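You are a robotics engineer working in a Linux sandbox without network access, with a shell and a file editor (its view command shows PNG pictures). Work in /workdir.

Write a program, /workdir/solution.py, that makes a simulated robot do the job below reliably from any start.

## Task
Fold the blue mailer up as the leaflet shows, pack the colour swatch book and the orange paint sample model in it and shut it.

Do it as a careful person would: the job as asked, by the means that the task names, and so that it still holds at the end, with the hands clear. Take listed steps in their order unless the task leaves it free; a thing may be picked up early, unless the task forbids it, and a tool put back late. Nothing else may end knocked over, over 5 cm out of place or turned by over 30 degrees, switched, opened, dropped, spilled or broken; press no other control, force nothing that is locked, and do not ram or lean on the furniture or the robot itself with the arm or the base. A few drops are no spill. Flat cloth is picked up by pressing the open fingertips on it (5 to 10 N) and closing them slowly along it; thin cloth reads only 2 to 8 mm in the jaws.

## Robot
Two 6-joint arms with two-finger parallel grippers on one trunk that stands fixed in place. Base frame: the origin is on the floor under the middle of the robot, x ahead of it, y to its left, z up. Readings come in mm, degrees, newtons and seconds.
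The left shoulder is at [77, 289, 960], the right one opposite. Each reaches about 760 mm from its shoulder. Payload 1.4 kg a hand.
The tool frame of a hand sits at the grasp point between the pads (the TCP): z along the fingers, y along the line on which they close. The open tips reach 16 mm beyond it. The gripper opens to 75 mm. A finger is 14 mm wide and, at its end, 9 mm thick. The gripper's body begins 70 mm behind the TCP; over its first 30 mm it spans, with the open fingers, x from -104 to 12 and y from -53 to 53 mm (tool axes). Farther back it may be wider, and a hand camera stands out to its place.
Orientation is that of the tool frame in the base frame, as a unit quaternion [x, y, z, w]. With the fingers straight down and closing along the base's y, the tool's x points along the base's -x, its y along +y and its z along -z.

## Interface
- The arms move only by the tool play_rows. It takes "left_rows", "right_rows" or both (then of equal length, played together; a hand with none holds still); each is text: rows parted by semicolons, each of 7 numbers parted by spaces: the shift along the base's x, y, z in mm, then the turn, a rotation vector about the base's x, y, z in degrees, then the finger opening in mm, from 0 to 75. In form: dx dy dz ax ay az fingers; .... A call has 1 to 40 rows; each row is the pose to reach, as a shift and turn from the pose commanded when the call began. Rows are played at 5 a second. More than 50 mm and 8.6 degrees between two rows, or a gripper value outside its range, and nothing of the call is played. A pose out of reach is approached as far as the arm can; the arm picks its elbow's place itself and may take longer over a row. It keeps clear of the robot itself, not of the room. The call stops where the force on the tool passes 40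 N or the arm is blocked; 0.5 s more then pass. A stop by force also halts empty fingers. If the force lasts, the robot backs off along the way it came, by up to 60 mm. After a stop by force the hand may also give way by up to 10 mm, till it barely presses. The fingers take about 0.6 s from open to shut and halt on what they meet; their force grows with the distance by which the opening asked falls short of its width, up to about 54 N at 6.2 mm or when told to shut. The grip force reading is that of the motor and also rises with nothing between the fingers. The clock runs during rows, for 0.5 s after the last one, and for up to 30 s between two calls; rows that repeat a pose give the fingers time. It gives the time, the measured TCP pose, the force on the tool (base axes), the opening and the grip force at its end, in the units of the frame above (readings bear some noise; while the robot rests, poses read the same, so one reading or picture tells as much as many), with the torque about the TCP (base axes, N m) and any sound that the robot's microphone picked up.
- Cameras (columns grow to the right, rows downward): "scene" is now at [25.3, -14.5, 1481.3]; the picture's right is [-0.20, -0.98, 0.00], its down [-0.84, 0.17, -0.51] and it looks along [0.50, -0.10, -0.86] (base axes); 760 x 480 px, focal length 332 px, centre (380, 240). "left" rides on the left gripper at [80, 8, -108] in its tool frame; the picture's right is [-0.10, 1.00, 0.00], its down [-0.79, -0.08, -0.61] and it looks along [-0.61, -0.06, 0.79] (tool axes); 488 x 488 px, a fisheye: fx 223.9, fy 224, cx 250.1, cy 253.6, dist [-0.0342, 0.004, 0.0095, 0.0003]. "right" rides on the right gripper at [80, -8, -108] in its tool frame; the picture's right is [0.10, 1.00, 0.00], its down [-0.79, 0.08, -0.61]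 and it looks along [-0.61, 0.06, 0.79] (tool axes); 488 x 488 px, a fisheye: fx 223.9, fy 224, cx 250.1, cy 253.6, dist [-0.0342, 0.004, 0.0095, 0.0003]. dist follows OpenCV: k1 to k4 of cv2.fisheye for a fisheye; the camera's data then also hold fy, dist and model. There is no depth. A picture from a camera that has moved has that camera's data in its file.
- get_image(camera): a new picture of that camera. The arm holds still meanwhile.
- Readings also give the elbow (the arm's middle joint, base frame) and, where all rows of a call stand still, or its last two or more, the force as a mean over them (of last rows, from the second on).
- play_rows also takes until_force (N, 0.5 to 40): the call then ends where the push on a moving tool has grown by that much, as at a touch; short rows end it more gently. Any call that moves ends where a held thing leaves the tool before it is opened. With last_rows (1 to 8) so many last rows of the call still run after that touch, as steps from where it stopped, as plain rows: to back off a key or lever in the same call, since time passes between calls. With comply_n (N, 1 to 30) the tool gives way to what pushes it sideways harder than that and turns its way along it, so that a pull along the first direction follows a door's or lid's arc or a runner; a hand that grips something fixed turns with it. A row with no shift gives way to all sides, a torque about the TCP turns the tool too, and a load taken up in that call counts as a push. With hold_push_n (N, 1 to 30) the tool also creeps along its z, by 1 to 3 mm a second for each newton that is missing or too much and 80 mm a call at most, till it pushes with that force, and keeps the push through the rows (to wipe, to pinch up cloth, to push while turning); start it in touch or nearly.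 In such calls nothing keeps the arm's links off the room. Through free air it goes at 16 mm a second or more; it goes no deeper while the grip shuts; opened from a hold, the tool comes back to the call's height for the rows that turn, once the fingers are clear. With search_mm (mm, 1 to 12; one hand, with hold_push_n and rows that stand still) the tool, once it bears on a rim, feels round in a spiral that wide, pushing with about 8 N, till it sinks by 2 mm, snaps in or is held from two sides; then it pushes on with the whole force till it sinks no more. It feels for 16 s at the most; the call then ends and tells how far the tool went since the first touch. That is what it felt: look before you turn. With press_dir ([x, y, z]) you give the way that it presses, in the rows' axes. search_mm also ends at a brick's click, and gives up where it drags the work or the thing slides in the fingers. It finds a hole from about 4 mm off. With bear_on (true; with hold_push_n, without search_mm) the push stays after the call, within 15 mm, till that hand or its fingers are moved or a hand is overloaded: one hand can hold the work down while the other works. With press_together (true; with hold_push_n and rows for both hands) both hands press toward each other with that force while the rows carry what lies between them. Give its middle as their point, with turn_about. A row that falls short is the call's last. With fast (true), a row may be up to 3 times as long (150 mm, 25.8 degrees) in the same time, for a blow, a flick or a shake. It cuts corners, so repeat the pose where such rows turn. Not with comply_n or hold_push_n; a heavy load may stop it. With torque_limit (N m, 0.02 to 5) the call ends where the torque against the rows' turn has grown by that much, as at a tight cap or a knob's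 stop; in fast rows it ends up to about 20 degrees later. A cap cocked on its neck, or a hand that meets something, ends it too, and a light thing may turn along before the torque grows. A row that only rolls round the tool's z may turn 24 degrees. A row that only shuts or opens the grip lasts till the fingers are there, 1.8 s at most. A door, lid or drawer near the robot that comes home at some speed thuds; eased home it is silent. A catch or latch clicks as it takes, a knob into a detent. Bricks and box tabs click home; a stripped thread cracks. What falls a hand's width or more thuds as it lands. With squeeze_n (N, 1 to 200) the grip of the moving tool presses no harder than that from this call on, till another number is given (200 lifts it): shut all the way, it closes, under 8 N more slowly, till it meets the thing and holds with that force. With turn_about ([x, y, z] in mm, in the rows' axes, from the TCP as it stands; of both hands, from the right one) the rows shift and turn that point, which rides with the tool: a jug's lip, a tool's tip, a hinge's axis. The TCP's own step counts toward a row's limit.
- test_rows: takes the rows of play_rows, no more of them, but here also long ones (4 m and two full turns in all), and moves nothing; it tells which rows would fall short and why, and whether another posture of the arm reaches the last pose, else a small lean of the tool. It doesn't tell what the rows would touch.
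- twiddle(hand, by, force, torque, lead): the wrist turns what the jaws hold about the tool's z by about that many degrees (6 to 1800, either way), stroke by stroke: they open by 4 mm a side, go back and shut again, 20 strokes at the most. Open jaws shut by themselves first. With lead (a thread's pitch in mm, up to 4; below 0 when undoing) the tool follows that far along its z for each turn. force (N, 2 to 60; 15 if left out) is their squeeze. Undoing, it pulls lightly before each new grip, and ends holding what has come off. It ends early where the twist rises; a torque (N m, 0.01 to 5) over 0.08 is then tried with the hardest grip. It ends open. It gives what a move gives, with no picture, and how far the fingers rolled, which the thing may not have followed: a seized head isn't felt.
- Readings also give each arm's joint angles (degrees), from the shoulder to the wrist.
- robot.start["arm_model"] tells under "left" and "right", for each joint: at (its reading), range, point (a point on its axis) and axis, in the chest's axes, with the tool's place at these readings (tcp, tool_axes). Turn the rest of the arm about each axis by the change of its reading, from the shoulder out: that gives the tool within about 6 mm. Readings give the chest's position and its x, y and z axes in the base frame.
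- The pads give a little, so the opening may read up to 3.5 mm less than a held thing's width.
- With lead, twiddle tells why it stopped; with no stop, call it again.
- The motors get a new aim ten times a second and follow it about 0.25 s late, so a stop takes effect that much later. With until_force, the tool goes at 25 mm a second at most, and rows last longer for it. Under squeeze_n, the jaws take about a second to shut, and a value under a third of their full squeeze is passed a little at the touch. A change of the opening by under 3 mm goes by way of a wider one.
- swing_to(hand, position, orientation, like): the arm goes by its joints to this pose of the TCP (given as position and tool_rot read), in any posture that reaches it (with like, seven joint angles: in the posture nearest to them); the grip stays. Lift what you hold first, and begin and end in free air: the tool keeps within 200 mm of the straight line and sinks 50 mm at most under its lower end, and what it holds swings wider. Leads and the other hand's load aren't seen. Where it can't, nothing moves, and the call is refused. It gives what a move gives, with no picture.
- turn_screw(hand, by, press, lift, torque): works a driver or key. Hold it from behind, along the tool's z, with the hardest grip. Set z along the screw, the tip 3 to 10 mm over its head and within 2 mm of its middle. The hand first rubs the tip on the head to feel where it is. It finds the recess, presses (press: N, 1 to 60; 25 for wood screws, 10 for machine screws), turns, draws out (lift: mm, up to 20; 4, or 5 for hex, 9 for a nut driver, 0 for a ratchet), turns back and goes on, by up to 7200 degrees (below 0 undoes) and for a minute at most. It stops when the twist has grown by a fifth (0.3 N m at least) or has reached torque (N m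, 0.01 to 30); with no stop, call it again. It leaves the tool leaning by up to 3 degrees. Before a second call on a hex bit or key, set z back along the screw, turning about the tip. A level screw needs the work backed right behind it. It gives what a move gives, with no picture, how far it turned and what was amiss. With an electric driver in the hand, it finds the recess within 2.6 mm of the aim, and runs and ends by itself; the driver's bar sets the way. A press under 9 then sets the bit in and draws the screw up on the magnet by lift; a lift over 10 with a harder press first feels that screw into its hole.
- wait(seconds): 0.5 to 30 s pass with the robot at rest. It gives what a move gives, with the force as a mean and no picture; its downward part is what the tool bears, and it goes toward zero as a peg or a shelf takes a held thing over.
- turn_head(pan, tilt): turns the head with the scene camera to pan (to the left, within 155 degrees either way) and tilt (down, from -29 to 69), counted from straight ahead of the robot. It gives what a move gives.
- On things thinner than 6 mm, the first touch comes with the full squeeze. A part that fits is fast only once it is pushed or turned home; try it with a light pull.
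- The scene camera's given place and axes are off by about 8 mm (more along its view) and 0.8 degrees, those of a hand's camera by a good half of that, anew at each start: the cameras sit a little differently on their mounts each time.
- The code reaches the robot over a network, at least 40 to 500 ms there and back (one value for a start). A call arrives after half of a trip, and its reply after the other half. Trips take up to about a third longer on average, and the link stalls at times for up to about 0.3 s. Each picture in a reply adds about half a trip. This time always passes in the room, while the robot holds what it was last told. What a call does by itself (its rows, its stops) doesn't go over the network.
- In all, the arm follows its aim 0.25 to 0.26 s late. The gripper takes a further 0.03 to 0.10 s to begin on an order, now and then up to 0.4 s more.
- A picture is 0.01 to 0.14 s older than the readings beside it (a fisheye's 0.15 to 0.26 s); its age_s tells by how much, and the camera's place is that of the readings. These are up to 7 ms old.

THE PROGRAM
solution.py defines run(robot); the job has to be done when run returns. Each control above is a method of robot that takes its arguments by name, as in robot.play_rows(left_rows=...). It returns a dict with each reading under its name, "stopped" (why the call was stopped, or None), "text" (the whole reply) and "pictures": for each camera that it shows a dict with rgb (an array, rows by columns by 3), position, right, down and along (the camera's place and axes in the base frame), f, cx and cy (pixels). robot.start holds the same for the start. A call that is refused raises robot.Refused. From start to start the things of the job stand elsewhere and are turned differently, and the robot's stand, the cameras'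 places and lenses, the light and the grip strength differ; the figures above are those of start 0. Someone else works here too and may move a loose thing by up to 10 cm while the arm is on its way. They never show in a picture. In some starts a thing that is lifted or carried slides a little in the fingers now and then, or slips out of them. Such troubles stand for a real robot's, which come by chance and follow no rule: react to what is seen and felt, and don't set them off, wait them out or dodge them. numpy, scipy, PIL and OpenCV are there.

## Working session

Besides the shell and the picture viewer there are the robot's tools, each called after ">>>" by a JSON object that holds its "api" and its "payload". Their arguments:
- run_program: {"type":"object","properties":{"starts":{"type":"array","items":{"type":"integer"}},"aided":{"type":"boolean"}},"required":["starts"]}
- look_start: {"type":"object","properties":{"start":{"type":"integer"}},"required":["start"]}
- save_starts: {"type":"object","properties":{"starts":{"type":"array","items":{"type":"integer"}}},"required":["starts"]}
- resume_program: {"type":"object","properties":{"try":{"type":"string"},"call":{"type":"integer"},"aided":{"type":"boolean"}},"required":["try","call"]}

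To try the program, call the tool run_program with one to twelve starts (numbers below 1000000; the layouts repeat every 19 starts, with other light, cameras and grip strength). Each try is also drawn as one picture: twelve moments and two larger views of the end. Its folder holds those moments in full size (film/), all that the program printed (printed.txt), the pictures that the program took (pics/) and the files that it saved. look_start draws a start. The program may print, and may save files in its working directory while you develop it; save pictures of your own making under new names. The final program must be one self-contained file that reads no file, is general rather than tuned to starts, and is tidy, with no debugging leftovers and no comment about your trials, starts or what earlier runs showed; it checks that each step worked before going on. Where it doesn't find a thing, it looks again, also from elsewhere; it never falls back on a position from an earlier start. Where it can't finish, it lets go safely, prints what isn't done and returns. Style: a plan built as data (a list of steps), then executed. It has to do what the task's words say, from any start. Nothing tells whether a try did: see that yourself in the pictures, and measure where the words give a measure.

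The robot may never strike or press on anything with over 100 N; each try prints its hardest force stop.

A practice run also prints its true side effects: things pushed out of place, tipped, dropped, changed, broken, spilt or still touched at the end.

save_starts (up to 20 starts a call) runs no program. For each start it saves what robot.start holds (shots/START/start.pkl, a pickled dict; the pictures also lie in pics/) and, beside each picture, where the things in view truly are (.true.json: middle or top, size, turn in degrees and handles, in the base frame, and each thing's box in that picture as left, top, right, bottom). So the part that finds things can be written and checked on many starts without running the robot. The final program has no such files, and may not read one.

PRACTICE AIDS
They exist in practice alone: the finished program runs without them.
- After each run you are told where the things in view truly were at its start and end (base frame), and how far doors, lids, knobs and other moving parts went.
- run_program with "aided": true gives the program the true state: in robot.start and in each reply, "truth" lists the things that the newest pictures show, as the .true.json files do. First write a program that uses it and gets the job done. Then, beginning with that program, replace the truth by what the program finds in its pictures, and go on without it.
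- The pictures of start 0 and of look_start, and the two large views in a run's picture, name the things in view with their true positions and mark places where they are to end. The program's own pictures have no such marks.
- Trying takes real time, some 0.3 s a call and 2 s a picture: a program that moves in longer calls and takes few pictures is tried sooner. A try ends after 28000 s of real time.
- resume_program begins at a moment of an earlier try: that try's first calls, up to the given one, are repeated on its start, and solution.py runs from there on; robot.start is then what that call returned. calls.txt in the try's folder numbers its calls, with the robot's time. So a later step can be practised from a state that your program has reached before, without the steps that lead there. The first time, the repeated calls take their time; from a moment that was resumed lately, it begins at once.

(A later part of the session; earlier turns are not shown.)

```bash
cd /workdir; cat eye.py
```

```text
from geo import *

# ---------------------------------------------------------------- pictures


class View:
    """A picture with its lens. A camera is a frame with x to the right, y down and z along the view."""

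    def __init__(self, name, picture):
        self.name = name
        self.given = frame(np.c_[picture['right'], picture['down'], picture['along']], picture['position'])
        self.focal, self.centre = vec(picture['f'], picture.get('fy', picture['f'])), vec(picture['cx'], picture['cy'])
        self.dist = picture.get('dist')
        rgb = picture['rgb'].astype(np.float32)
        light = rgb.sum(2)
        table = (light > np.percentile(light, 70)) & (abs(rgb[..., 2] - rgb[..., 0]) < .1 * light)
        self.rgb = rgb / np.median(rgb[table] if table.sum() > 1000 else rgb[light > np.percentile(light, 70)], 0)
        self.light, self.blue = self.rgb.mean(2), self.rgb[..., 2] - self.rgb[..., 0]
        self.card, self.hidden = self.blue > .3 * (self.light + .05), np.zeros(light.shape, np.float32)

    def project(self, camera, points):
        local = out_of(camera, points)
        if self.dist is None:
            return self.centre + self.focal * local[..., :2] / np.maximum(local[..., 2:], 1)
        radius = np.hypot(local[..., 0], local[..., 1]) + 1e-9
        angle = np.minimum(np.arctan2(radius, local[..., 2]), 1.6)
        return self.centre + self.focal * local[..., :2] * (angle * self.stretch(angle) / radius)[..., None]

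    def stretch(self, angle):
        return np.polyval([*self.dist[::-1], 1], angle ** 2)

    def holds(self, pixels, border=4):
        return ((pixels > border) & (pixels < vec(*self.light.shape[::-1]) - 1 - border)).all(-1)

    def hide(self, camera, parts):
        """Marks what these parts of the robot may cover."""
        for part in parts:
            ahead = part[out_of(camera, part)[:, 2] > 10]
            if len(ahead):
                cv2.fillConvexPoly(self.hidden, cv2.convexHull(self.project(camera, ahead).astype(np.int32)), 1)
        if self.dist is not None:  # the black corners of a fisheye's picture
            self.hidden[np.hypot(*(np.indices(self.light.shape) - self.centre[::-1, None, None])) > 236] = 1
        self.hidden = cv2.dilate(self.hidden, np.ones((9, 9))) * ~self.card
        self.mailer = self.evidence('mailer')

    def evidence(self, thing):
        """For each pixel 1 if it has the thing's colour, -1 if not, and 0 if the thing may lie behind it."""
        red, green, blue = np.moveaxis(self.rgb, 2, 0)
        orange = (red - blue > .55 * red + .06) & (green < .7 * red)
        dark = (self.light < .45) & ~self.card & ~orange
        own, unsure = {'mailer': (self.card, dark | orange), 'model': (orange, self.hidden),
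                       'book': (dark & (self.hidden == 0), orange)}[thing]
        if thing != 'mailer':  # print and glints
            own = cv2.morphologyEx(np.uint8(own), cv2.MORPH_CLOSE, np.ones((7, 7)))
        return np.where(own, 1, (self.hidden - 1) * (1 - unsure)).astype(np.float32)

    def match(self, camera, thing, solids, place, reach, turns, pitch):
        """Slides and turns a shape, made of convex solids, about a place.

        Gives the place at which the shape and its surroundings agree best with the picture, and how well (1 at best).
        """
        def shadow(points):
            return (eye + (points - eye) * (level - eye[2]) / np.minimum(points[:, 2:] - eye[2], -20))[:, :2]

        eye, level, found = camera[:3, 3], np.median(np.concatenate(solids)[:, 2]), []
        shapes = [[(shadow(into(place_frame(place + turn * Z, 0), solid)) - place[:2]) / pitch for solid in solids]
                  for turn in turns]
        half, reach = int(max(abs(part).max() for shape in shapes for part in shape)) + 6, int(reach / pitch)
        offsets = pitch * np.arange(-half - reach, half + reach + 1)
        cells = np.stack(np.broadcast_arrays(*np.meshgrid(place[0] + offsets, place[1] + offsets), level), -1)
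        plan = sample(self.evidence(thing), self.project(camera, cells))
        for turn, shape in zip(turns, shapes):
            inner = np.zeros((2 * half + 1,) * 2, np.float32)
            for part in shape:
                cv2.fillConvexPoly(inner, cv2.convexHull(np.int32(16 * (part + half) + .5)), 1, shift=4)
            template = 2 * inner - cv2.dilate(inner, np.ones((9, 9)))
            scores = cv2.matchTemplate(plan, template, cv2.TM_CCORR) / abs(template).sum()
            found.append((scores.max(), *(pitch * (vec(*cv2.minMaxLoc(scores)[3]) - reach)), turn))
        score, *move = max(found)
        return place + move, score


def sample(image, pixels):
    return ndimage.map_coordinates(image, [pixels[..., 1], pixels[..., 0]], order=1)


def nudged(camera, change):
    return camera @ frame(spin(change[3:]), change[:3])


def peak_offset(before, peak, after):
    return np.clip(.5 * (before - after) / np.minimum(before - 2 * peak + after, -1e-6), -.5, .5)


def find_mount(view, nominal, gap):
    """Where a hand's camera truly sits on its gripper, from the outline of the fingers in its picture."""
    points, directions = [], []
    for side in (1, -1):
        corners = vec((-44.9, 0, -56), (-6.6, 0, 0), (6.9, 0, 0), (6.9, 2.52, 0), (6.9, 7.28, -27.2), (6.9, 20.2, -58.3))
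        corners = (corners + gap / 2 * Y) * (1, side, 1)
        for a, b, count in zip(corners, corners[1:], (14, 3, 1, 10, 12)):
            points += [a + (b - a) * share for share in (np.arange(count) + .7) / (count + .4)]
            directions += [side * unit(b - a)] * count
    points, directions, change = np.array(points), np.array(directions), np.zeros(6)
    for reach in (16, 10, 5, 3, 2):
        pixels = view.project(nudged(nominal, change), points)
        along = view.project(nudged(nominal, change), points + .3 * directions) - pixels
        normal = unit(np.c_[along[:, 1], -along[:, 0]])
        offsets = np.arange(-reach - 2, reach + 2.01, .5)
        light = sample(view.light, pixels[:, None] + offsets[:, None] * normal[:, None]) + .04
        dark = np.median(sample(view.light, pixels - 3 * normal)) + .04
        rise = light[:, 6:-2] + light[:, 5:-3] - light[:, 3:-5] - light[:, 2:-6]
        rise *= (light[:, :-8] < 1.7 * dark) & (light[:, 8:] > 1.35 * light[:, :-8])
        rows, best = np.arange(len(points)), rise[:, 1:-1].argmax(1) + 1
        found = rise[rows, best] > .4 * dark
        shift = offsets[4:-4][best] + .5 * peak_offset(*(rise[rows, best + k] for k in (-1, 0, 1)))
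        edge = pixels + normal * shift[:, None]

        def misfit(x):
            return np.r_[2 * ((view.project(nudged(nominal, x), points) - edge) * normal).sum(1)[found],
                         x[:3] / 4, x[3:] / .46]

        change = least_squares(misfit, change, loss='soft_l1', f_scale=max(1, reach / 4)).x
    return change, (abs(misfit(change)[:-6]) < 1.5).sum() / len(points)


# ---------------------------------------------------------------- the mailer's edges in a picture

def rim_table():
    """Points along the outlines: panel, place, outward normal and the panel across a crease (or -1)."""
    rows = []
    for index, panel in enumerate(PANELS.values()):
        a, b = panel.outline, np.roll(panel.outline, -1, 0)
        sense = np.sign(np.sum(a[:, 0] * b[:, 1] - a[:, 1] * b[:, 0]))
        for start, edge in zip(a, b - a):
            length = np.linalg.norm(edge)
            normal = sense * vec(edge[1], -edge[0]) / length
            for run in np.linspace(3, length - 3, int(length / 4)) if length > 8 else ():
                point = start + edge * run / length
                across = [k for k, other in enumerate(PANELS.values())
                          if k != index and inside((point + normal)[None], other.outline)[0]]
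                rows.append([index, *point, *normal, (across + [-1])[0]])
    return np.array(rows)


def carried_by(name):
    return [] if name == 'base' else carried_by(PANELS[name].parent) + [name]


RIM = rim_table()
MOVES_WITH = np.array([[crease in carried_by(name) for crease in CREASES] for name in PANELS])


def ray_hits(origin, rays, frames):
    """The distance along each ray to each panel."""
    hits = []
    for matrix, panel in zip(frames, PANELS.values()):
        start, local = out_of(matrix, origin), rays @ matrix[:3, :3]
        run = -start[2] / np.where(abs(local[:, 2]) < 1e-9, 1e-9, local[:, 2])
        hits.append(np.where((run > 0) & inside(start[:2] + local[:, :2] * run[:, None], panel.outline), run, np.inf))
    return np.array(hits)


class Edges(NamedTuple):
    panel: np.ndarray
    point: np.ndarray
    outward: np.ndarray
    along: np.ndarray
    plain: np.ndarray  # whether something other than blue card lies beyond the edge


def visible_edges(camera, frames):
    panel, across, eye = RIM[:, 0].astype(int), RIM[:, 5].astype(int), camera[:3, 3]
    matrix = frames[panel]
    normal, outward = matrix[:, :3, 2], np.einsum('nij,nj->ni', matrix[:, :3, :2], RIM[:, 3:5])
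    point = np.einsum('nij,nj->ni', matrix[:, :3, :2], RIM[:, 1:3]) + matrix[:, :3, 3]
    sight = unit(eye - point)
    facing = (sight * normal).sum(1)
    point = point + CARD / 2 * normal * np.sign(facing)[:, None]
    bent = (frames[across][:, :3, 2] * normal).sum(1) < .9
    shown = np.flatnonzero((abs(facing) > .12) & ((across < 0) | bent) & (sight @ camera[:3, 2] < -.3))

    def behind(targets):
        hits = ray_hits(eye, unit(targets - eye), frames)
        hits[panel[shown], np.arange(len(shown))] = np.inf
        return hits.min(0) - np.linalg.norm(point[shown] - eye, axis=1)

    shown = shown[behind(point[shown] - 2 * outward[shown]) > -3]
    depth = behind(point[shown] + 3 * outward[shown] / np.maximum(abs(facing[shown]), .4)[:, None])
    cut = (across[shown] < 0) & ((sight * outward).sum(1)[shown] > .25)
    keep = depth > np.where(across[shown] < 0, 8, -6)
    plain, shown = (np.isinf(depth) | cut)[keep], shown[keep]
    return Edges(panel[shown], point[shown], outward[shown], np.cross(normal, outward)[shown], plain)


def trace_edges(view, camera, edges, reach):
    """Looks across each edge: its normal in the picture, how far off it is, whether it's found or at least in view."""
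    pixels = view.project(camera, edges.point)
    along = unit(view.project(camera, edges.point + .5 * edges.along) - pixels)
    normal = np.c_[along[:, 1], -along[:, 0]]
    normal *= np.sign((normal * (view.project(camera, edges.point + .5 * edges.outward) - pixels)).sum(1))[:, None]
    offsets = np.arange(-reach - 3, reach + 3.01, .5)
    grid = pixels[:, None, None] + offsets[:, None, None] * normal[:, None, None] + \
        vec(-2, 0, 2)[:, None] * along[:, None, None]
    blue, light = sample(view.blue, grid).mean(2), sample(view.light, grid).mean(2)
    card = blue > .3 * (light + .05)
    dark = (blue < .2 * (light + .05)) & ((light < .33) | (sample(view.hidden, grid[:, :, 1]) > .5))
    fall = (blue[:, 4:-8] + blue[:, 5:-7] - blue[:, 7:-5] - blue[:, 8:-4]) / 2
    fall /= np.maximum(blue[:, 2:-10], blue[:, 10:-2]).clip(0) + .04
    fall = np.where(edges.plain[:, None], fall * ~dark[:, 12:], 2.5 * abs(fall) * (card[:, 12:] & card[:, 8:-4]))
    fall *= card[:, :-12] & card[:, 2:-10]
    offsets, rows, last = offsets[6:-6], np.arange(len(pixels)), fall.shape[1] - 2
    best = np.clip((np.minimum(fall, .6) + .1 * fall - .15 * abs(offsets) / reach).argmax(1), 1, last)
    for _ in range(3):
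        best = np.clip(best - 1 + np.argmax([fall[rows, best + k] for k in (-1, 0, 1)], 0), 1, last)
    before, peak, after = (fall[rows, best + k] for k in (-1, 0, 1))
    middle = dark.shape[1] // 2
    in_view = view.holds(pixels) & ~dark[:, middle - 6:middle + 7].any(1)
    found = (peak > .22) & (peak >= before) & (peak >= after)
    return normal, offsets[best] + .5 * peak_offset(before, peak, after), found, in_view


# ---------------------------------------------------------------- what is believed

class Belief:
    """A Kalman filter over the mailer's place and creases and the errors of the scene camera and the arms."""
    PLACE, HEIGHT, SCENE = [0, 1, 3], 2, np.arange(21, 27)
    CREASE = {name: 4 + k for k, name in enumerate(CREASES)}
    JOINTS = {LEFT: np.arange(27, 33), RIGHT: np.arange(33, 39)}
    POSTURE = {LEFT: np.arange(39, 45), RIGHT: np.arange(45, 51)}  # the part that holds near one posture only
    POSTURE_SPREAD = vec(.35, .35, .4, .5, .45, .45)

    def __init__(self):
        self.mean, self.cov, self.mount, self.nominal = np.zeros(51), np.eye(51), {}, {}
        self.locked = {}  # the creases that can no longer move: their angles and spreads
        self.assume(self.HEIGHT, TABLE + CARD / 2, 1)
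        self.assume(self.SCENE, 0, vec(6, 6, 10, .8, .8, .8))
        for hand in HANDS:
            self.assume(self.JOINTS[hand], 0, vec(1, 1.5, 1.5, 2.5, 2.5, 2.5))
            self.assume(self.POSTURE[hand], 0, self.POSTURE_SPREAD)

    def assume(self, index, value, spread):
        self.mean[index] = value
        self.cov[index, :] = 0
        self.cov[:, index] = 0
        self.cov[index, index] = np.square(spread)

    def doubt(self, index, spread):
        self.cov[index, index] += np.square(spread)
        for name, lock in self.locked.items():
            self.assume(self.CREASE[name], *lock)

    def loosen(self, camera):
        """Allows for what may have changed since the last picture."""
        self.doubt(self.PLACE, vec(2, 2, 1))
        for name, angle in self.angles.items():
            self.doubt(self.CREASE[name], max((9 if abs(angle) > 5 else 1) - self.spread(name) ** 2, 0) ** .5)
        if camera in HANDS:
            self.assume(self.POSTURE[camera], 0, self.POSTURE_SPREAD)

    def spread(self, name):
        return self.cov[self.CREASE[name], self.CREASE[name]] ** .5

    def observe(self, rows, misses, spread):
        gain = self.cov @ rows.T @ np.linalg.inv(rows @ self.cov @ rows.T + spread ** 2 * np.eye(len(rows)))
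        self.mean, self.cov = self.mean + gain @ misses, self.cov - gain @ rows @ self.cov

    @property
    def place(self):
        return self.mean[self.PLACE]

    @property
    def pose(self):
        return frame(spin(Z * self.mean[3]), self.mean[:3])

    @property
    def angles(self):
        return dict(zip(CREASES, self.mean[4:21]))

    def frames(self):
        return {name: self.pose @ matrix for name, matrix in panel_frames(self.angles).items()}

    def offsets(self, hand):
        return self.mean[self.JOINTS[hand]] + self.mean[self.POSTURE[hand]]

    def camera(self, view):
        """The true frame of a picture's camera, and its shift and turn for a change of each belief."""
        motion = np.zeros((6, len(self.mean)))
        if view.name not in HANDS:
            camera = nudged(view.given, self.mean[self.SCENE])
            motion[:, self.SCENE] = np.kron(np.eye(2), camera[:3, :3])
            return camera, motion
        hand, read = view.name, view.given @ np.linalg.inv(self.nominal[view.name])
        q = solve_joints(hand, read[:3, 3], read[:3, :3])[0] + self.offsets(hand)
        motion[:, self.JOINTS[hand]] = motion[:, self.POSTURE[hand]] = jacobian(hand, q, self.mount[hand][:3, 3])
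        tip, axes = hand_pose(hand, q)
        return frame(axes, tip) @ self.mount[hand], motion

    def measure(self, view, reach):
        """The visible edges, how they shift in the picture with each belief, and what the picture shows of them."""
        (camera, motion), frames = self.camera(view), self.frames()
        edges = visible_edges(camera, np.array(list(frames.values())))
        normal, miss, found, in_view = trace_edges(view, camera, edges, reach)
        pixels = view.project(camera, edges.point)
        slope = np.stack([((view.project(camera, edges.point + .1 * v) - pixels) * normal).sum(1) * 10
                          for v in np.eye(3)], 1)
        rows = -np.c_[slope, np.cross(edges.point - camera[:3, 3], slope) * RAD] @ motion
        rows[:, :3], rows[:, 3] = slope, np.cross(edges.point - self.mean[:3], slope)[:, 2] * RAD
        for k, name in enumerate(CREASES):
            axis = frames[name][:3, :3] @ np.cross(PANELS[name].outward, Z)
            lever = edges.point - into(frames[name], PANELS[name].crease)
            rows[:, 4 + k] = np.cross(lever, slope) @ axis * RAD * MOVES_WITH[edges.panel, k]
        return edges, rows, miss, found, in_view

    def fitted(self, view, guess, free=(), reaches=(24, 16, 10, 6, 4, 3, 2.5)):
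        """The belief that a picture leads to from a first guess, which for the free entries replaces the old belief.

        Its share tells how many of the plain edges in view lie where they should, its merit how likely it is.
        """
        trial, information, near = copy.copy(self), np.linalg.inv(self.cov), view.name in HANDS
        trial.mean, prior = guess, self.guess(list(free), guess[list(free)])
        for reach in reaches:
            edges, rows, miss, found, in_view = trial.measure(view, reach if near else .6 * reach + .5)
            change = np.zeros(len(guess))
            for scale in reach / vec(1, 2, 3, 4, 4):
                weight = found * np.where(edges.plain, 1, .4) / (1 + ((miss - rows @ change) / scale) ** 2)
                weight /= max(1.5, reach / 2) ** 2
                total = information + rows.T * weight @ rows
                change = np.linalg.solve(total, rows.T * weight @ miss + information @ (prior - trial.mean))
            trial.mean = trial.mean + change
        hit, telling = found & (abs(miss) < 1.5), in_view & edges.plain
        trial.cov, trial.share = np.linalg.inv(total), ((hit & telling).sum() + 12) / (telling.sum() + 12)
        camera, cover, change = trial.camera(view)[0], np.zeros_like(view.hidden), trial.mean - self.mean
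        for index, matrix in enumerate(trial.frames().values()):
            rim = into(matrix, RIM[RIM[:, 0] == index, 1:4] * (1, 1, 0))
            cv2.fillPoly(cover, [np.int32(view.project(camera, rim) + .5)], 1)
        trial.merit = np.where(edges.plain, 2 * hit - 1, hit - .3)[in_view].sum() + \
            (cover * view.mailer).sum() / (30 if near else 8) - 3 * np.sqrt(change @ information @ change)
        return trial

    def guess(self, index, value):
        mean = self.mean.copy()
        mean[index] = value
        return mean

    def seen(self, view, first=None):
        """The belief after a picture; creases that are in doubt are tried at all their angles."""
        doubtful = [name for name in CREASES if self.spread(name) > 6]
        free, best = [self.CREASE[name] for name in doubtful], self.fitted(view, self.mean if first is None else first)
        for name in doubtful * min(len(doubtful), 2):
            angles = [angle for angle in range(0, 136 if name == 'flap' else 91, 15)
                      if abs(angle - best.angles[name]) > 8 and abs(angle - self.angles[name]) < 5 * self.spread(name) + 8]
            trials = [self.fitted(view, best.guess(self.CREASE[name], angle), free, (12, 7, 4, 2.5)) for angle in angles]
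            best = max([best] + trials, key=lambda trial: trial.merit)
        return best

    def sought(self, view, reach, turn):
        """The belief after a picture in which the mailer may have shifted and turned this far."""
        camera, place = self.camera(view)[0], self.place
        solids = [into(matrix, PANELS[name].corners) + self.mean[self.HEIGHT] * Z
                  for name, matrix in panel_frames(self.angles).items()]
        for reach, turns in ((reach, np.arange(-turn, turn + 1, 6)), (24, np.arange(-6, 7, 2))):
            place = view.match(camera, 'mailer', solids, place, reach, turns, 4)[0]
        return self.seen(view, self.guess(self.PLACE, place))


# ---------------------------------------------------------------- the other things on the table

ITEMS = {'book': vec(115, 36, 16), 'model': vec(100, 42, 19)}
TRAY_FLOOR, TRAY_HALF = TABLE + 4, 112


def match_item(view, camera, name, place, reach, turn=90):
    """The place of the book or the model, within a reach and a turn of a place, and how well the picture agrees."""
    corners = lattice([(-.5, .5), (-.5, .5), (0, 1)], 1)
    taper = 1 - corners[:, 2:] * (vec(.3, .3, 0) if name == 'model' else 0)
    solids = [corners * taper * ITEMS[name] + TRAY_FLOOR * Z]
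    place, rough = view.match(camera, name, solids, place, reach, np.arange(-turn, turn + 1, 12), 4)
    place, fine = view.match(camera, name, solids, place, 15, np.arange(-6, 7, 2), 1.5)
    return place, (rough + fine) / 2


def share_in_mailer(view, camera, pose, name):
    """How much of the book or the model is seen through the mailer's opening."""
    length, width, _ = ITEMS[name]
    opening = view.project(camera, into(pose, lattice([(-78, 78), (-46, 46), (61, 61)], 2)))
    return (sample(view.evidence(name), opening) > .5).sum() * 4 / (length * width)


class Site(NamedTuple):
    """The room on the table, in x from its front edge to what stands at its back, and the middle of the tray."""
    front: float
    back: float
    tray: np.ndarray

    def crowding(self, angles, places):
        """For each place of the mailer, how far it reaches beyond that room."""
        outlines = {name: into(matrix, PANELS[name].corners) for name, matrix in panel_frames(angles).items()}
        points = np.concatenate(list(outlines.values()))
        whole, base, low = (at_places(places, part) for part in (points, outlines['base'], points[points[:, 2] < 30]))
        on_tray = TRAY_HALF - abs(low[..., :2] - self.tray).max(2).min(1)
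        return np.maximum([whole[..., 0].max(1) + 8 - self.back, STAND_FRONT + 10 - whole[..., 0].min(1),
                           self.front + 5 - base[..., 0].min(1), on_tray, .6 * (on_tray + 18)], 0).sum(0)

    def support(self, places, way):
        """For each place of the mailer, the room that the table's edge leaves to a fingertip that stands on it."""
        return (at_places(places, way.at[None])[:, 0, 0] - self.front - 6) / 2


def find_site(view, camera, frames, tray):
    xs = np.arange(150, 860, 4.)
    cells = np.stack(np.broadcast_arrays(xs[:, None], np.arange(-60, 440, 4.), TABLE), -1)
    light, blue, hidden = (sample(image, view.project(camera, cells)) for image in (view.light, view.blue, view.hidden))
    rough = ndimage.maximum_filter(light, 3) - ndimage.minimum_filter(light, 3) > .22 * light
    known = (hidden == 0) & (np.linalg.norm(cells[..., :2] - tray, axis=2) > 1.25 * TRAY_HALF)
    known &= card_distance(cells.reshape(-1, 3), frames).reshape(known.shape) > 14
    taken, middle = known & (rough | (light < .5) | (abs(blue) > .2 * light)), frames['base'][0, 3]
    front = xs[(xs < middle) & (taken.sum(1) > .5 * known.sum(1))].max(initial=xs[0])
    return Site(front, xs[(xs > middle + 60) & (taken.sum(1) > 5)].min(initial=xs[-1]), tray)
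```

>>> {"api": "run_program", "payload": {"starts": [115,116,117,119,120,122,123,125,127,129,130,132], "aided": true}}

```text
start 115: the program ran to its end; ended at 1053 s after 591 calls; force stops 0; side effects: none; picture: runs/043_start115/film.png
truly, at the start (base frame, mm): blue mailer middle [414.0, 288.0, 741.0], turned 150.0 degrees; colour swatch book middle [315.0, -129.0, 752.0], turned 47.0 degrees; blue mailer inside top [412.0, 285.0, 743.0], turned 150.0 degrees; orange paint sample model middle [373.0, -179.0, 753.0], turned 52.0 degrees; blue mailer right outer wall middle [311.0, 348.0, 741.0], turned to -0.0 degrees (shut 90.0, open 0.0); blue mailer right back ear middle [281.0, 272.0, 741.0], turned to 0.0 degrees (shut 90.0, open 0.0); blue mailer right wall top middle [282.0, 364.0, 741.0], turned to -0.0 degrees (shut 90.0, open 0.0); blue mailer right inner wall middle [253.0, 381.0, 741.0], turned to -0.0 degrees (shut 90.0, open 0.0); blue mailer tuck flap middle [295.0, 81.0, 741.0], turned to -0.0 degrees (shut 90.0, open 0.0); blue mailer right front ear middle [361.0, 412.0, 741.0], turned to -0.0 degrees (shut 90.0, open 0.0); blue mailer back wall middle [373.0, 217.0, 741.0], turned to -0.0 degrees (shut 90.0, open 0.0); blue mailer right lid wing middle [247.0, 197.0, 741.0], turned to 0.0 degrees (shut 90.0, open 0.0); blue mailer front wall middle [455.0, 359.0, 741.0], turned to 0.0 degrees (shut 90.0, open 0.0); white sample tray middle [343.0, -153.0, 745.0], turned 49.0 degrees; blue mailer lid middle [333.0, 147.0, 741.0], turned to -0.0 degrees (shut 90.0, open 0.0); blue mailer left lid wing middle [420.0, 98.0, 741.0], turned to 0.0 degrees (shut 90.0, open 0.0)
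truly, at the end (base frame, mm): blue mailer middle [461.0, 122.0, 741.0], turned -39.0 degrees; blue mailer inside top [464.0, 126.0, 743.0], turned -39.0 degrees; blue mailer left wall top middle [395.0, 176.0, 803.0], turned to 82.0 degrees (shut 90.0, open 0.0); blue mailer left outer wall middle [392.0, 178.0, 772.0], turned to 89.6 degrees (shut 90.0, open 0.0); blue mailer left inner wall middle [398.0, 173.0, 774.0], turned to 97.3 degrees (shut 90.0, open 0.0); blue mailer left lid wing middle [402.0, 172.0, 778.0], turned to 89.0 degrees (shut 90.0, open 0.0); blue mailer left front ear middle [375.0, 150.0, 773.0], turned to 89.4 degrees (shut 90.0, open 0.0); white sample tray middle [340.0, -150.0, 745.0], turned 49.0 degrees; blue mailer lid middle [461.0, 123.0, 800.0], turned to 91.4 degrees (shut 90.0, open 0.0); blue mailer back wall middle [493.0, 162.0, 772.0], turned to 91.3 degrees (shut 90.0, open 0.0); blue mailer tuck flap middle [431.0, 84.0, 771.0], turned to 88.0 degrees (shut 90.0, open 0.0); blue mailer front wall middle [427.0, 80.0, 771.0], turned to 83.3 degrees (shut 90.0, open 0.0); blue mailer right wall top middle [528.0, 69.0, 803.0], turned to 87.5 degrees (shut 90.0, open 0.0); blue mailer right lid wing middle [522.0, 75.0, 778.0], turned to 89.3 degrees (shut 90.0, open 0.0); blue mailer right inner wall middle [525.0, 71.0, 773.0], turned to 91.8 degrees (shut 90.0, open 0.0); blue mailer right outer wall middle [530.0, 67.0, 772.0], turned to 89.5 degrees (shut 90.0, open 0.0)
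truly, parts that move: blue mailer right outer wall turns from 90 (shut) to 0 (open) degrees: -0 at the start, -0 to 90.4 on the way, 89.5 at the end; blue mailer right back ear turns from 90 (shut) to 0 (open) degrees: 0 at the start, -8.3 to 153.3 on the way, 89.4 at the end; blue mailer right wall top turns from 90 (shut) to 0 (open) degrees: -0 at the start, -0.1 to 98 on the way, 87.5 at the end; blue mailer right inner wall turns from 90 (shut) to 0 (open) degrees: -0 at the start, -0 to 111.9 on the way, 91.8 at the end; blue mailer tuck flap turns from 90 (shut) to 0 (open) degrees: -0 at the start, -0.4 to 124.1 on the way, 88 at the end; blue mailer right front ear turns from 90 (shut) to 0 (open) degrees: -0 at the start, -26.3 to 140.1 on the way, 89.4 at the end; blue mailer back wall turns from 90 (shut) to 0 (open) degrees: -0 at the start, -0.2 to 140.2 on the way, 91.3 at the end; blue mailer right lid wing turns from 90 (shut) to 0 (open) degrees: 0 at the start, -0.3 to 151.5 on the way, 89.3 at the end

start 116: the program ran to its end; ended at 1058 s after 590 calls; force stops 0; side effects: none; picture: runs/043_start116/film.png
truly, at the start (base frame, mm): blue mailer middle [333.0, 200.0, 741.0], turned -67.0 degrees; colour swatch book middle [461.0, -184.0, 752.0], turned -60.0 degrees; blue mailer inside top [337.0, 202.0, 743.0], turned -67.0 degrees; orange paint sample model middle [396.0, -224.0, 753.0], turned -55.0 degrees; blue mailer front wall middle [258.0, 168.0, 741.0], turned to 0.0 degrees (shut 90.0, open 0.0); blue mailer right front ear middle [301.0, 70.0, 741.0], turned to -0.0 degrees (shut 90.0, open 0.0); blue mailer right outer wall middle [379.0, 91.0, 741.0], turned to -0.0 degrees (shut 90.0, open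 0.0); blue mailer right wall top middle [393.0, 60.0, 741.0], turned to -0.0 degrees (shut 90.0, open 0.0); blue mailer back wall middle [409.0, 233.0, 741.0], turned to -0.0 degrees (shut 90.0, open 0.0); blue mailer right back ear middle [449.0, 133.0, 741.0], turned to 0.0 degrees (shut 90.0, open 0.0); blue mailer right inner wall middle [406.0, 29.0, 741.0], turned to -0.0 degrees (shut 90.0, open 0.0); blue mailer left front ear middle [217.0, 268.0, 741.0], turned to -0.0 degrees (shut 90.0, open 0.0); blue mailer left outer wall middle [286.0, 310.0, 741.0], turned to -0.0 degrees (shut 90.0, open 0.0); blue mailer left back ear middle [365.0, 331.0, 741.0], turned to 0.0 degrees (shut 90.0, open 0.0); blue mailer left wall top middle [273.0, 341.0, 741.0], turned to -0.0 degrees (shut 90.0, open 0.0); blue mailer lid middle [482.0, 264.0, 741.0], turned to -0.0 degrees (shut 90.0, open 0.0)
truly, at the end (base frame, mm): blue mailer middle [352.0, 75.0, 741.0], turned -153.0 degrees; colour swatch book middle [214.0, -25.0, 748.0], turned -91.0 degrees; blue mailer inside top [354.0, 72.0, 743.0], turned -153.0 degrees; orange paint sample model middle [397.0, -223.0, 753.0], turned -55.0 degrees; white sample tray middle [432.0, -202.0, 745.0], turned -58.0 degrees; blue mailer front wall middle [327.0, 123.0, 772.0], turned to 86.5 degrees (shut 90.0, open 0.0); blue mailer left wall top middle [428.0, 114.0, 803.0], turned to 87.5 degrees (shut 90.0, open 0.0); blue mailer left inner wall middle [424.0, 112.0, 773.0], turned to 91.8 degrees (shut 90.0, open 0.0); blue mailer left outer wall middle [431.0, 116.0, 772.0], turned to 89.5 degrees (shut 90.0, open 0.0); blue mailer right lid wing middle [289.0, -20.0, 852.0], turned to -0.2 degrees (shut 90.0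, open 0.0); blue mailer right wall top middle [276.0, 36.0, 803.0], turned to 83.4 degrees (shut 90.0, open 0.0); blue mailer tuck flap middle [378.0, 23.0, 929.0], turned to 0.2 degrees (shut 90.0, open 0.0); blue mailer left lid wing middle [466.0, 71.0, 852.0], turned to 0.8 degrees (shut 90.0, open 0.0); blue mailer lid middle [377.0, 25.0, 852.0], turned to 1.3 degrees (shut 90.0, open 0.0); blue mailer right inner wall middle [279.0, 38.0, 774.0], turned to 95.9 degrees (shut 90.0, open 0.0); blue mailer right outer wall middle [273.0, 35.0, 772.0], turned to 89.5 degrees (shut 90.0, open 0.0)
truly, parts that move: blue mailer front wall turns from 90 (shut) to 0 (open) degrees: 0 at the start, 0 to 147.3 on the way, 86.5 at the end; blue mailer right front ear turns from 90 (shut) to 0 (open) degrees: -0 at the start, -25.2 to 140.3 on the way, 89.4 at the end; blue mailer right outer wall turns from 90 (shut) to 0 (open) degrees: -0 at the start, -0.1 to 90.4 on the way, 89.5 at the end; blue mailer right wall top turns from 90 (shut) to 0 (open) degrees: -0 at the start, -0.1 to 98.4 on the way, 83.4 at the end; blue mailer back wall turns from 90 (shut) to 0 (open) degrees: -0 at the start, -0.1 to 139.4 on the way, 87 at the end; blue mailer right back ear turns from 90 (shut) to 0 (open) degrees: 0 at the start, -6.7 to 151.2 on the way, 89.4 at the end; blue mailer right inner wall turns from 90 (shut) to 0 (open) degrees: -0 at the start, -0 to 96.9 on the way, 95.9 at the end; blue mailer left front ear turns from 90 (shut) to 0 (open) degrees: -0 at the start, -25.2 to 144.8 on the way, 89.4 at the end

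start 117: the program ran to its end; ended at 1031 s after 546 calls; force stops 0; side effects: none; picture: runs/043_start117/film.png
truly, at the start (base frame, mm): blue mailer middle [411.0, 312.0, 741.0], turned -73.0 degrees; colour swatch book middle [502.0, -52.0, 752.0], turned -116.0 degrees; blue mailer inside top [415.0, 313.0, 743.0], turned -73.0 degrees; orange paint sample model middle [433.0, -22.0, 753.0], turned -111.0 degrees; blue mailer front wall middle [333.0, 287.0, 741.0], turned to 0.0 degrees (shut 90.0, open 0.0); blue mailer left front ear middle [302.0, 390.0, 741.0], turned to -0.0 degrees (shut 90.0, open 0.0); blue mailer right front ear middle [366.0, 185.0, 741.0], turned to -0.0 degrees (shut 90.0, open 0.0); blue mailer left outer wall middle [376.0, 425.0, 741.0], turned to -0.0 degrees (shut 90.0, open 0.0); blue mailer left wall top middle [366.0, 458.0, 741.0], turned to -0.0 degrees (shut 90.0, open 0.0); blue mailer left inner wall middle [356.0, 489.0, 741.0], turned to -0.0 degrees (shut 90.0, open 0.0); blue mailer right outer wall middle [446.0, 198.0, 741.0], turned to -0.0 degrees (shut 90.0, open 0.0); blue mailer back wall middle [489.0, 336.0, 741.0], turned to -0.0 degrees (shut 90.0, open 0.0); blue mailer left back ear middle [456.0, 438.0, 741.0], turned to 0.0 degrees (shut 90.0, open 0.0); blue mailer right wall top middle [456.0, 166.0, 741.0], turned to -0.0 degrees (shut 90.0, open 0.0); blue mailer right inner wall middle [466.0, 134.0, 741.0], turned to -0.0 degrees (shut 90.0, open 0.0); blue mailer right back ear middle [520.0, 233.0, 741.0], turned to 0.0 degrees (shut 90.0, open 0.0)
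truly, at the end (base frame, mm): blue mailer left wall top middle [327.0, 264.0, 803.0], turned to 84.1 degrees (shut 90.0, open 0.0); blue mailer left outer wall middle [324.0, 265.0, 772.0], turned to 89.6 degrees (shut 90.0, open 0.0); blue mailer left lid wing middle [335.0, 262.0, 778.0], turned to 91.2 degrees (shut 90.0, open 0.0); blue mailer left inner wall middle [330.0, 262.0, 774.0], turned to 95.2 degrees (shut 90.0, open 0.0); blue mailer left front ear middle [314.0, 236.0, 772.0], turned to 89.4 degrees (shut 90.0, open 0.0); blue mailer lid middle [404.0, 229.0, 800.0], turned to 91.4 degrees (shut 90.0, open 0.0); blue mailer back wall middle [426.0, 275.0, 772.0], turned to 91.3 degrees (shut 90.0, open 0.0); blue mailer tuck flap middle [384.0, 184.0, 771.0], turned to 88.1 degrees (shut 90.0, open 0.0); blue mailer front wall middle [382.0, 180.0, 772.0], turned to 86.0 degrees (shut 90.0, open 0.0); blue mailer right wall top middle [482.0, 193.0, 803.0], turned to 82.8 degrees (shut 90.0, open 0.0); blue mailer right inner wall middle [478.0, 194.0, 774.0], turned to 96.4 degrees (shut 90.0, open 0.0); blue mailer right outer wall middle [485.0, 191.0, 772.0], turned to 89.6 degrees (shut 90.0, open 0.0)
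truly, parts that move: blue mailer front wall turns from 90 (shut) to 0 (open) degrees: 0 at the start, 0 to 147.2 on the way, 86 at the end; blue mailer left front ear turns from 90 (shut) to 0 (open) degrees: -0 at the start, -24.9 to 147 on the way, 89.4 at the end; blue mailer right front ear turns from 90 (shut) to 0 (open) degrees: -0 at the start, -24.9 to 141 on the way, 89.4 at the end; blue mailer left outer wall turns from 90 (shut) to 0 (open) degrees: -0 at the start, -0 to 90.4 on the way, 89.6 at the end; blue mailer left wall top turns from 90 (shut) to 0 (open) degrees: -0 at the start, -0 to 97.7 on the way, 84.1 at the end; blue mailer left inner wall turns from 90 (shut) to 0 (open) degrees: -0 at the start, -0 to 111 on the way, 95.2 at the end; blue mailer right outer wall turns from 90 (shut) to 0 (open) degrees: -0 at the start, -0 to 90.4 on the way, 89.6 at the end; blue mailer back wall turns from 90 (shut) to 0 (open) degrees: -0 at the start, -0.1 to 140.1 on the way, 91.3 at the end

start 119: the program ran to its end; ended at 899 s after 515 calls; force stops 0; side effects: none; picture: runs/043_start119/film.png
truly, at the start (base frame, mm): blue mailer middle [428.0, 197.0, 741.0], turned -106.0 degrees; colour swatch book middle [508.0, -290.0, 752.0], turned -148.0 degrees; blue mailer inside top [432.0, 196.0, 743.0], turned -106.0 degrees; orange paint sample model middle [466.0, -227.0, 753.0], turned -143.0 degrees; blue mailer front wall middle [350.0, 219.0, 741.0], turned to 0.0 degrees (shut 90.0, open 0.0); blue mailer right front ear middle [321.0, 116.0, 741.0], turned to -0.0 degrees (shut 90.0, open 0.0); blue mailer right outer wall middle [395.0, 82.0, 741.0], turned to -0.0 degrees (shut 90.0, open 0.0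); blue mailer left front ear middle [380.0, 322.0, 741.0], turned to -0.0 degrees (shut 90.0, open 0.0); blue mailer right wall top middle [386.0, 50.0, 741.0], turned to -0.0 degrees (shut 90.0, open 0.0); blue mailer left outer wall middle [461.0, 311.0, 741.0], turned to -0.0 degrees (shut 90.0, open 0.0); blue mailer back wall middle [507.0, 174.0, 741.0], turned to -0.0 degrees (shut 90.0, open 0.0); blue mailer right inner wall middle [377.0, 18.0, 741.0], turned to -0.0 degrees (shut 90.0, open 0.0); blue mailer right back ear middle [476.0, 71.0, 741.0], turned to 0.0 degrees (shut 90.0, open 0.0); blue mailer left wall top middle [470.0, 344.0, 741.0], turned to -0.0 degrees (shut 90.0, open 0.0); blue mailer left back ear middle [535.0, 278.0, 741.0], turned to 0.0 degrees (shut 90.0, open 0.0); blue mailer left inner wall middle [480.0, 375.0, 741.0], turned to -0.0 degrees (shut 90.0, open 0.0)
truly, at the end (base frame, mm): blue mailer middle [447.0, 44.0, 741.0], turned -137.0 degrees; orange paint sample model middle [445.0, 51.0, 768.0], turned -136.0 degrees; white sample tray middle [482.0, -253.0, 745.0], turned -147.0 degrees; blue mailer front wall middle [411.0, 84.0, 772.0], turned to 85.9 degrees (shut 90.0, open 0.0); blue mailer tuck flap middle [414.0, 80.0, 771.0], turned to 88.1 degrees (shut 90.0, open 0.0); blue mailer left wall top middle [510.0, 102.0, 803.0], turned to 88.2 degrees (shut 90.0, open 0.0); blue mailer left lid wing middle [505.0, 96.0, 778.0], turned to 89.0 degrees (shut 90.0, open 0.0); blue mailer left outer wall middle [512.0, 104.0, 772.0], turned to 89.5 degrees (shut 90.0, open 0.0); blue mailer left inner wall middle [507.0, 99.0, 773.0], turned to 91.2 degrees (shut 90.0, open 0.0); blue mailer lid middle [447.0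, 44.0, 800.0], turned to 91.4 degrees (shut 90.0, open 0.0); blue mailer right wall top middle [384.0, -13.0, 803.0], turned to 89.5 degrees (shut 90.0, open 0.0); blue mailer right outer wall middle [382.0, -16.0, 772.0], turned to 89.5 degrees (shut 90.0, open 0.0); blue mailer right inner wall middle [387.0, -11.0, 773.0], turned to 89.8 degrees (shut 90.0, open 0.0); blue mailer right lid wing middle [391.0, -9.0, 778.0], turned to 89.0 degrees (shut 90.0, open 0.0)
truly, parts that move: blue mailer front wall turns from 90 (shut) to 0 (open) degrees: 0 at the start, 0 to 145 on the way, 85.9 at the end; blue mailer right front ear turns from 90 (shut) to 0 (open) degrees: -0 at the start, -23.2 to 138.2 on the way, 89.4 at the end; blue mailer right outer wall turns from 90 (shut) to 0 (open) degrees: -0 at the start, -0.2 to 90.4 on the way, 89.5 at the end; blue mailer left front ear turns from 90 (shut) to 0 (open) degrees: -0 at the start, -23.5 to 141.9 on the way, 89.4 at the end; blue mailer right wall top turns from 90 (shut) to 0 (open) degrees: -0 at the start, -0 to 98.1 on the way, 89.5 at the end; blue mailer left outer wall turns from 90 (shut) to 0 (open) degrees: -0 at the start, -0 to 90.4 on the way, 89.5 at the end; blue mailer back wall turns from 90 (shut) to 0 (open) degrees: -0 at the start, -0.3 to 139.7 on the way, 91.3 at the end; blue mailer right inner wall turns from 90 (shut) to 0 (open) degrees: -0 at the start, -0 to 102.1 on the way, 89.8 at the end

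start 120: the program ran to its end; ended at 1118 s after 537 calls; force stops 1, the hardest at 40 N; side effects: none; picture: runs/043_start120/film.png
truly, at the start (base frame, mm): blue mailer middle [481.0, 114.0, 741.0], turned -77.0 degrees; colour swatch book middle [475.0, -227.0, 752.0], turned -91.0 degrees; blue mailer inside top [485.0, 115.0, 743.0], turned -77.0 degrees; orange paint sample model middle [399.0, -228.0, 753.0], turned -86.0 degrees; white sample tray middle [439.0, -228.0, 745.0], turned -89.0 degrees; blue mailer right front ear middle [427.0, -9.0, 741.0], turned to -0.0 degrees (shut 90.0, open 0.0); blue mailer right inner wall middle [524.0, -67.0, 741.0], turned to -0.0 degrees (shut 90.0, open 0.0); blue mailer right wall top middle [516.0, -35.0, 741.0], turned to -0.0 degrees (shut 90.0, open 0.0); blue mailer right outer wall middle [508.0, -2.0, 741.0], turned to -0.0 degrees (shut 90.0, open 0.0); blue mailer left inner wall middle [438.0, 295.0, 741.0], turned to -0.0 degrees (shut 90.0, open 0.0); blue mailer left wall top middle [446.0, 263.0, 741.0], turned to -0.0 degrees (shut 90.0, open 0.0); blue mailer left front ear middle [378.0, 200.0, 741.0], turned to -0.0 degrees (shut 90.0, open 0.0); blue mailer front wall middle [402.0, 95.0, 741.0], turned to 0.0 degrees (shut 90.0, open 0.0); blue mailer left outer wall middle [454.0, 230.0, 741.0], turned to -0.0 degrees (shut 90.0, open 0.0); blue mailer right back ear middle [584.0, 28.0, 741.0], turned to 0.0 degrees (shut 90.0, open 0.0); blue mailer left back ear middle [535.0, 237.0, 741.0], turned to 0.0 degrees (shut 90.0, open 0.0)
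truly, at the end (base frame, mm): blue mailer inside top [485.0, 53.0, 743.0], turned -57.0 degrees; white sample tray middle [437.0, -227.0, 745.0], turned -89.0 degrees; blue mailer left wall top middle [435.0, 122.0, 803.0], turned to 88.4 degrees (shut 90.0, open 0.0); blue mailer left outer wall middle [433.0, 125.0, 772.0], turned to 89.5 degrees (shut 90.0, open 0.0); blue mailer left inner wall middle [437.0, 119.0, 773.0], turned to 90.9 degrees (shut 90.0, open 0.0); blue mailer left front ear middle [408.0, 104.0, 773.0], turned to 89.4 degrees (shut 90.0, open 0.0); blue mailer left lid wing middle [440.0, 116.0, 778.0], turned to 89.0 degrees (shut 90.0, open 0.0); blue mailer lid middle [482.0, 51.0, 800.0], turned to 91.4 degrees (shut 90.0, open 0.0); blue mailer back wall middle [524.0, 78.0, 772.0], turned to 91.3 degrees (shut 90.0, open 0.0); blue mailer tuck flap middle [441.0, 24.0, 771.0], turned to 88.0 degrees (shut 90.0, open 0.0); blue mailer front wall middle [436.0, 21.0, 772.0], turned to 84.4 degrees (shut 90.0, open 0.0)
truly, parts that move: blue mailer right front ear turns from 90 (shut) to 0 (open) degrees: -0 at the start, -23.1 to 137.3 on the way, 89.4 at the end; blue mailer right inner wall turns from 90 (shut) to 0 (open) degrees: -0 at the start, -0 to 109.9 on the way, 98.1 at the end; blue mailer right wall top turns from 90 (shut) to 0 (open) degrees: -0 at the start, -0 to 98.2 on the way, 81.1 at the end; blue mailer right outer wall turns from 90 (shut) to 0 (open) degrees: -0 at the start, -0 to 90.5 on the way, 89.6 at the end; blue mailer left inner wall turns from 90 (shut) to 0 (open) degrees: -0 at the start, -0.2 to 108.6 on the way, 90.9 at the end; blue mailer left wall top turns from 90 (shut) to 0 (open) degrees: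 -0 at the start, -0.1 to 98 on the way, 88.4 at the end; blue mailer left front ear turns from 90 (shut) to 0 (open) degrees: -0 at the start, -23.1 to 143.9 on the way, 89.4 at the end; blue mailer front wall turns from 90 (shut) to 0 (open) degrees: 0 at the start, -0.1 to 146.5 on the way, 84.4 at the end

start 122: the program ran to its end; ended at 1180 s after 595 calls; force stops 0; side effects: none; picture: runs/043_start122/film.png
truly, at the start (base frame, mm): blue mailer middle [421.0, 259.0, 741.0], turned -178.0 degrees; colour swatch book middle [315.0, -107.0, 752.0], turned 8.0 degrees; blue mailer inside top [421.0, 255.0, 743.0], turned -178.0 degrees; orange paint sample model middle [328.0, -182.0, 753.0], turned 13.0 degrees; blue mailer right outer wall middle [302.0, 255.0, 741.0], turned to -0.0 degrees (shut 90.0, open 0.0); blue mailer right wall top middle [268.0, 254.0, 741.0], turned to -0.0 degrees (shut 90.0, open 0.0); blue mailer right back ear middle [316.0, 175.0, 741.0], turned to 0.0 degrees (shut 90.0, open 0.0); blue mailer right inner wall middle [235.0, 253.0, 741.0], turned to -0.0 degrees (shut 90.0, open 0.0); blue mailer right front ear middle [310.0, 336.0, 741.0], turned to -0.0 degrees (shut 90.0, open 0.0); white sample tray middle [321.0, -143.0, 745.0], turned 10.0 degrees; blue mailer right lid wing middle [327.0, 93.0, 741.0], turned to 0.0 degrees (shut 90.0, open 0.0); blue mailer back wall middle [423.0, 176.0, 741.0], turned to -0.0 degrees (shut 90.0, open 0.0); blue mailer front wall middle [418.0, 340.0, 741.0], turned to 0.0 degrees (shut 90.0, open 0.0); blue mailer tuck flap middle [428.0, 20.0, 741.0], turned to -0.0 degrees (shut 90.0, open 0.0); blue mailer lid middle [426.0, 96.0, 741.0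], turned to -0.0 degrees (shut 90.0, open 0.0); blue mailer left back ear middle [531.0, 182.0, 741.0], turned to 0.0 degrees (shut 90.0, open 0.0)
truly, at the end (base frame, mm): blue mailer inside top [453.0, 119.0, 743.0], turned -50.0 degrees; blue mailer left wall top middle [395.0, 181.0, 803.0], turned to 81.2 degrees (shut 90.0, open 0.0); blue mailer left outer wall middle [393.0, 184.0, 772.0], turned to 89.6 degrees (shut 90.0, open 0.0); blue mailer left inner wall middle [398.0, 178.0, 774.0], turned to 98.1 degrees (shut 90.0, open 0.0); blue mailer left lid wing middle [401.0, 176.0, 778.0], turned to 89.8 degrees (shut 90.0, open 0.0); blue mailer left front ear middle [371.0, 160.0, 773.0], turned to 89.4 degrees (shut 90.0, open 0.0); white sample tray middle [320.0, -153.0, 745.0], turned 9.0 degrees; blue mailer lid middle [450.0, 116.0, 800.0], turned to 91.4 degrees (shut 90.0, open 0.0); blue mailer back wall middle [489.0, 149.0, 772.0], turned to 91.3 degrees (shut 90.0, open 0.0); blue mailer tuck flap middle [413.0, 84.0, 771.0], turned to 88.0 degrees (shut 90.0, open 0.0); blue mailer front wall middle [408.0, 81.0, 772.0], turned to 83.9 degrees (shut 90.0, open 0.0); blue mailer right wall top middle [505.0, 51.0, 803.0], turned to 86.1 degrees (shut 90.0, open 0.0); blue mailer right lid wing middle [501.0, 57.0, 778.0], turned to 89.0 degrees (shut 90.0, open 0.0); blue mailer right inner wall middle [502.0, 54.0, 773.0], turned to 93.2 degrees (shut 90.0, open 0.0)
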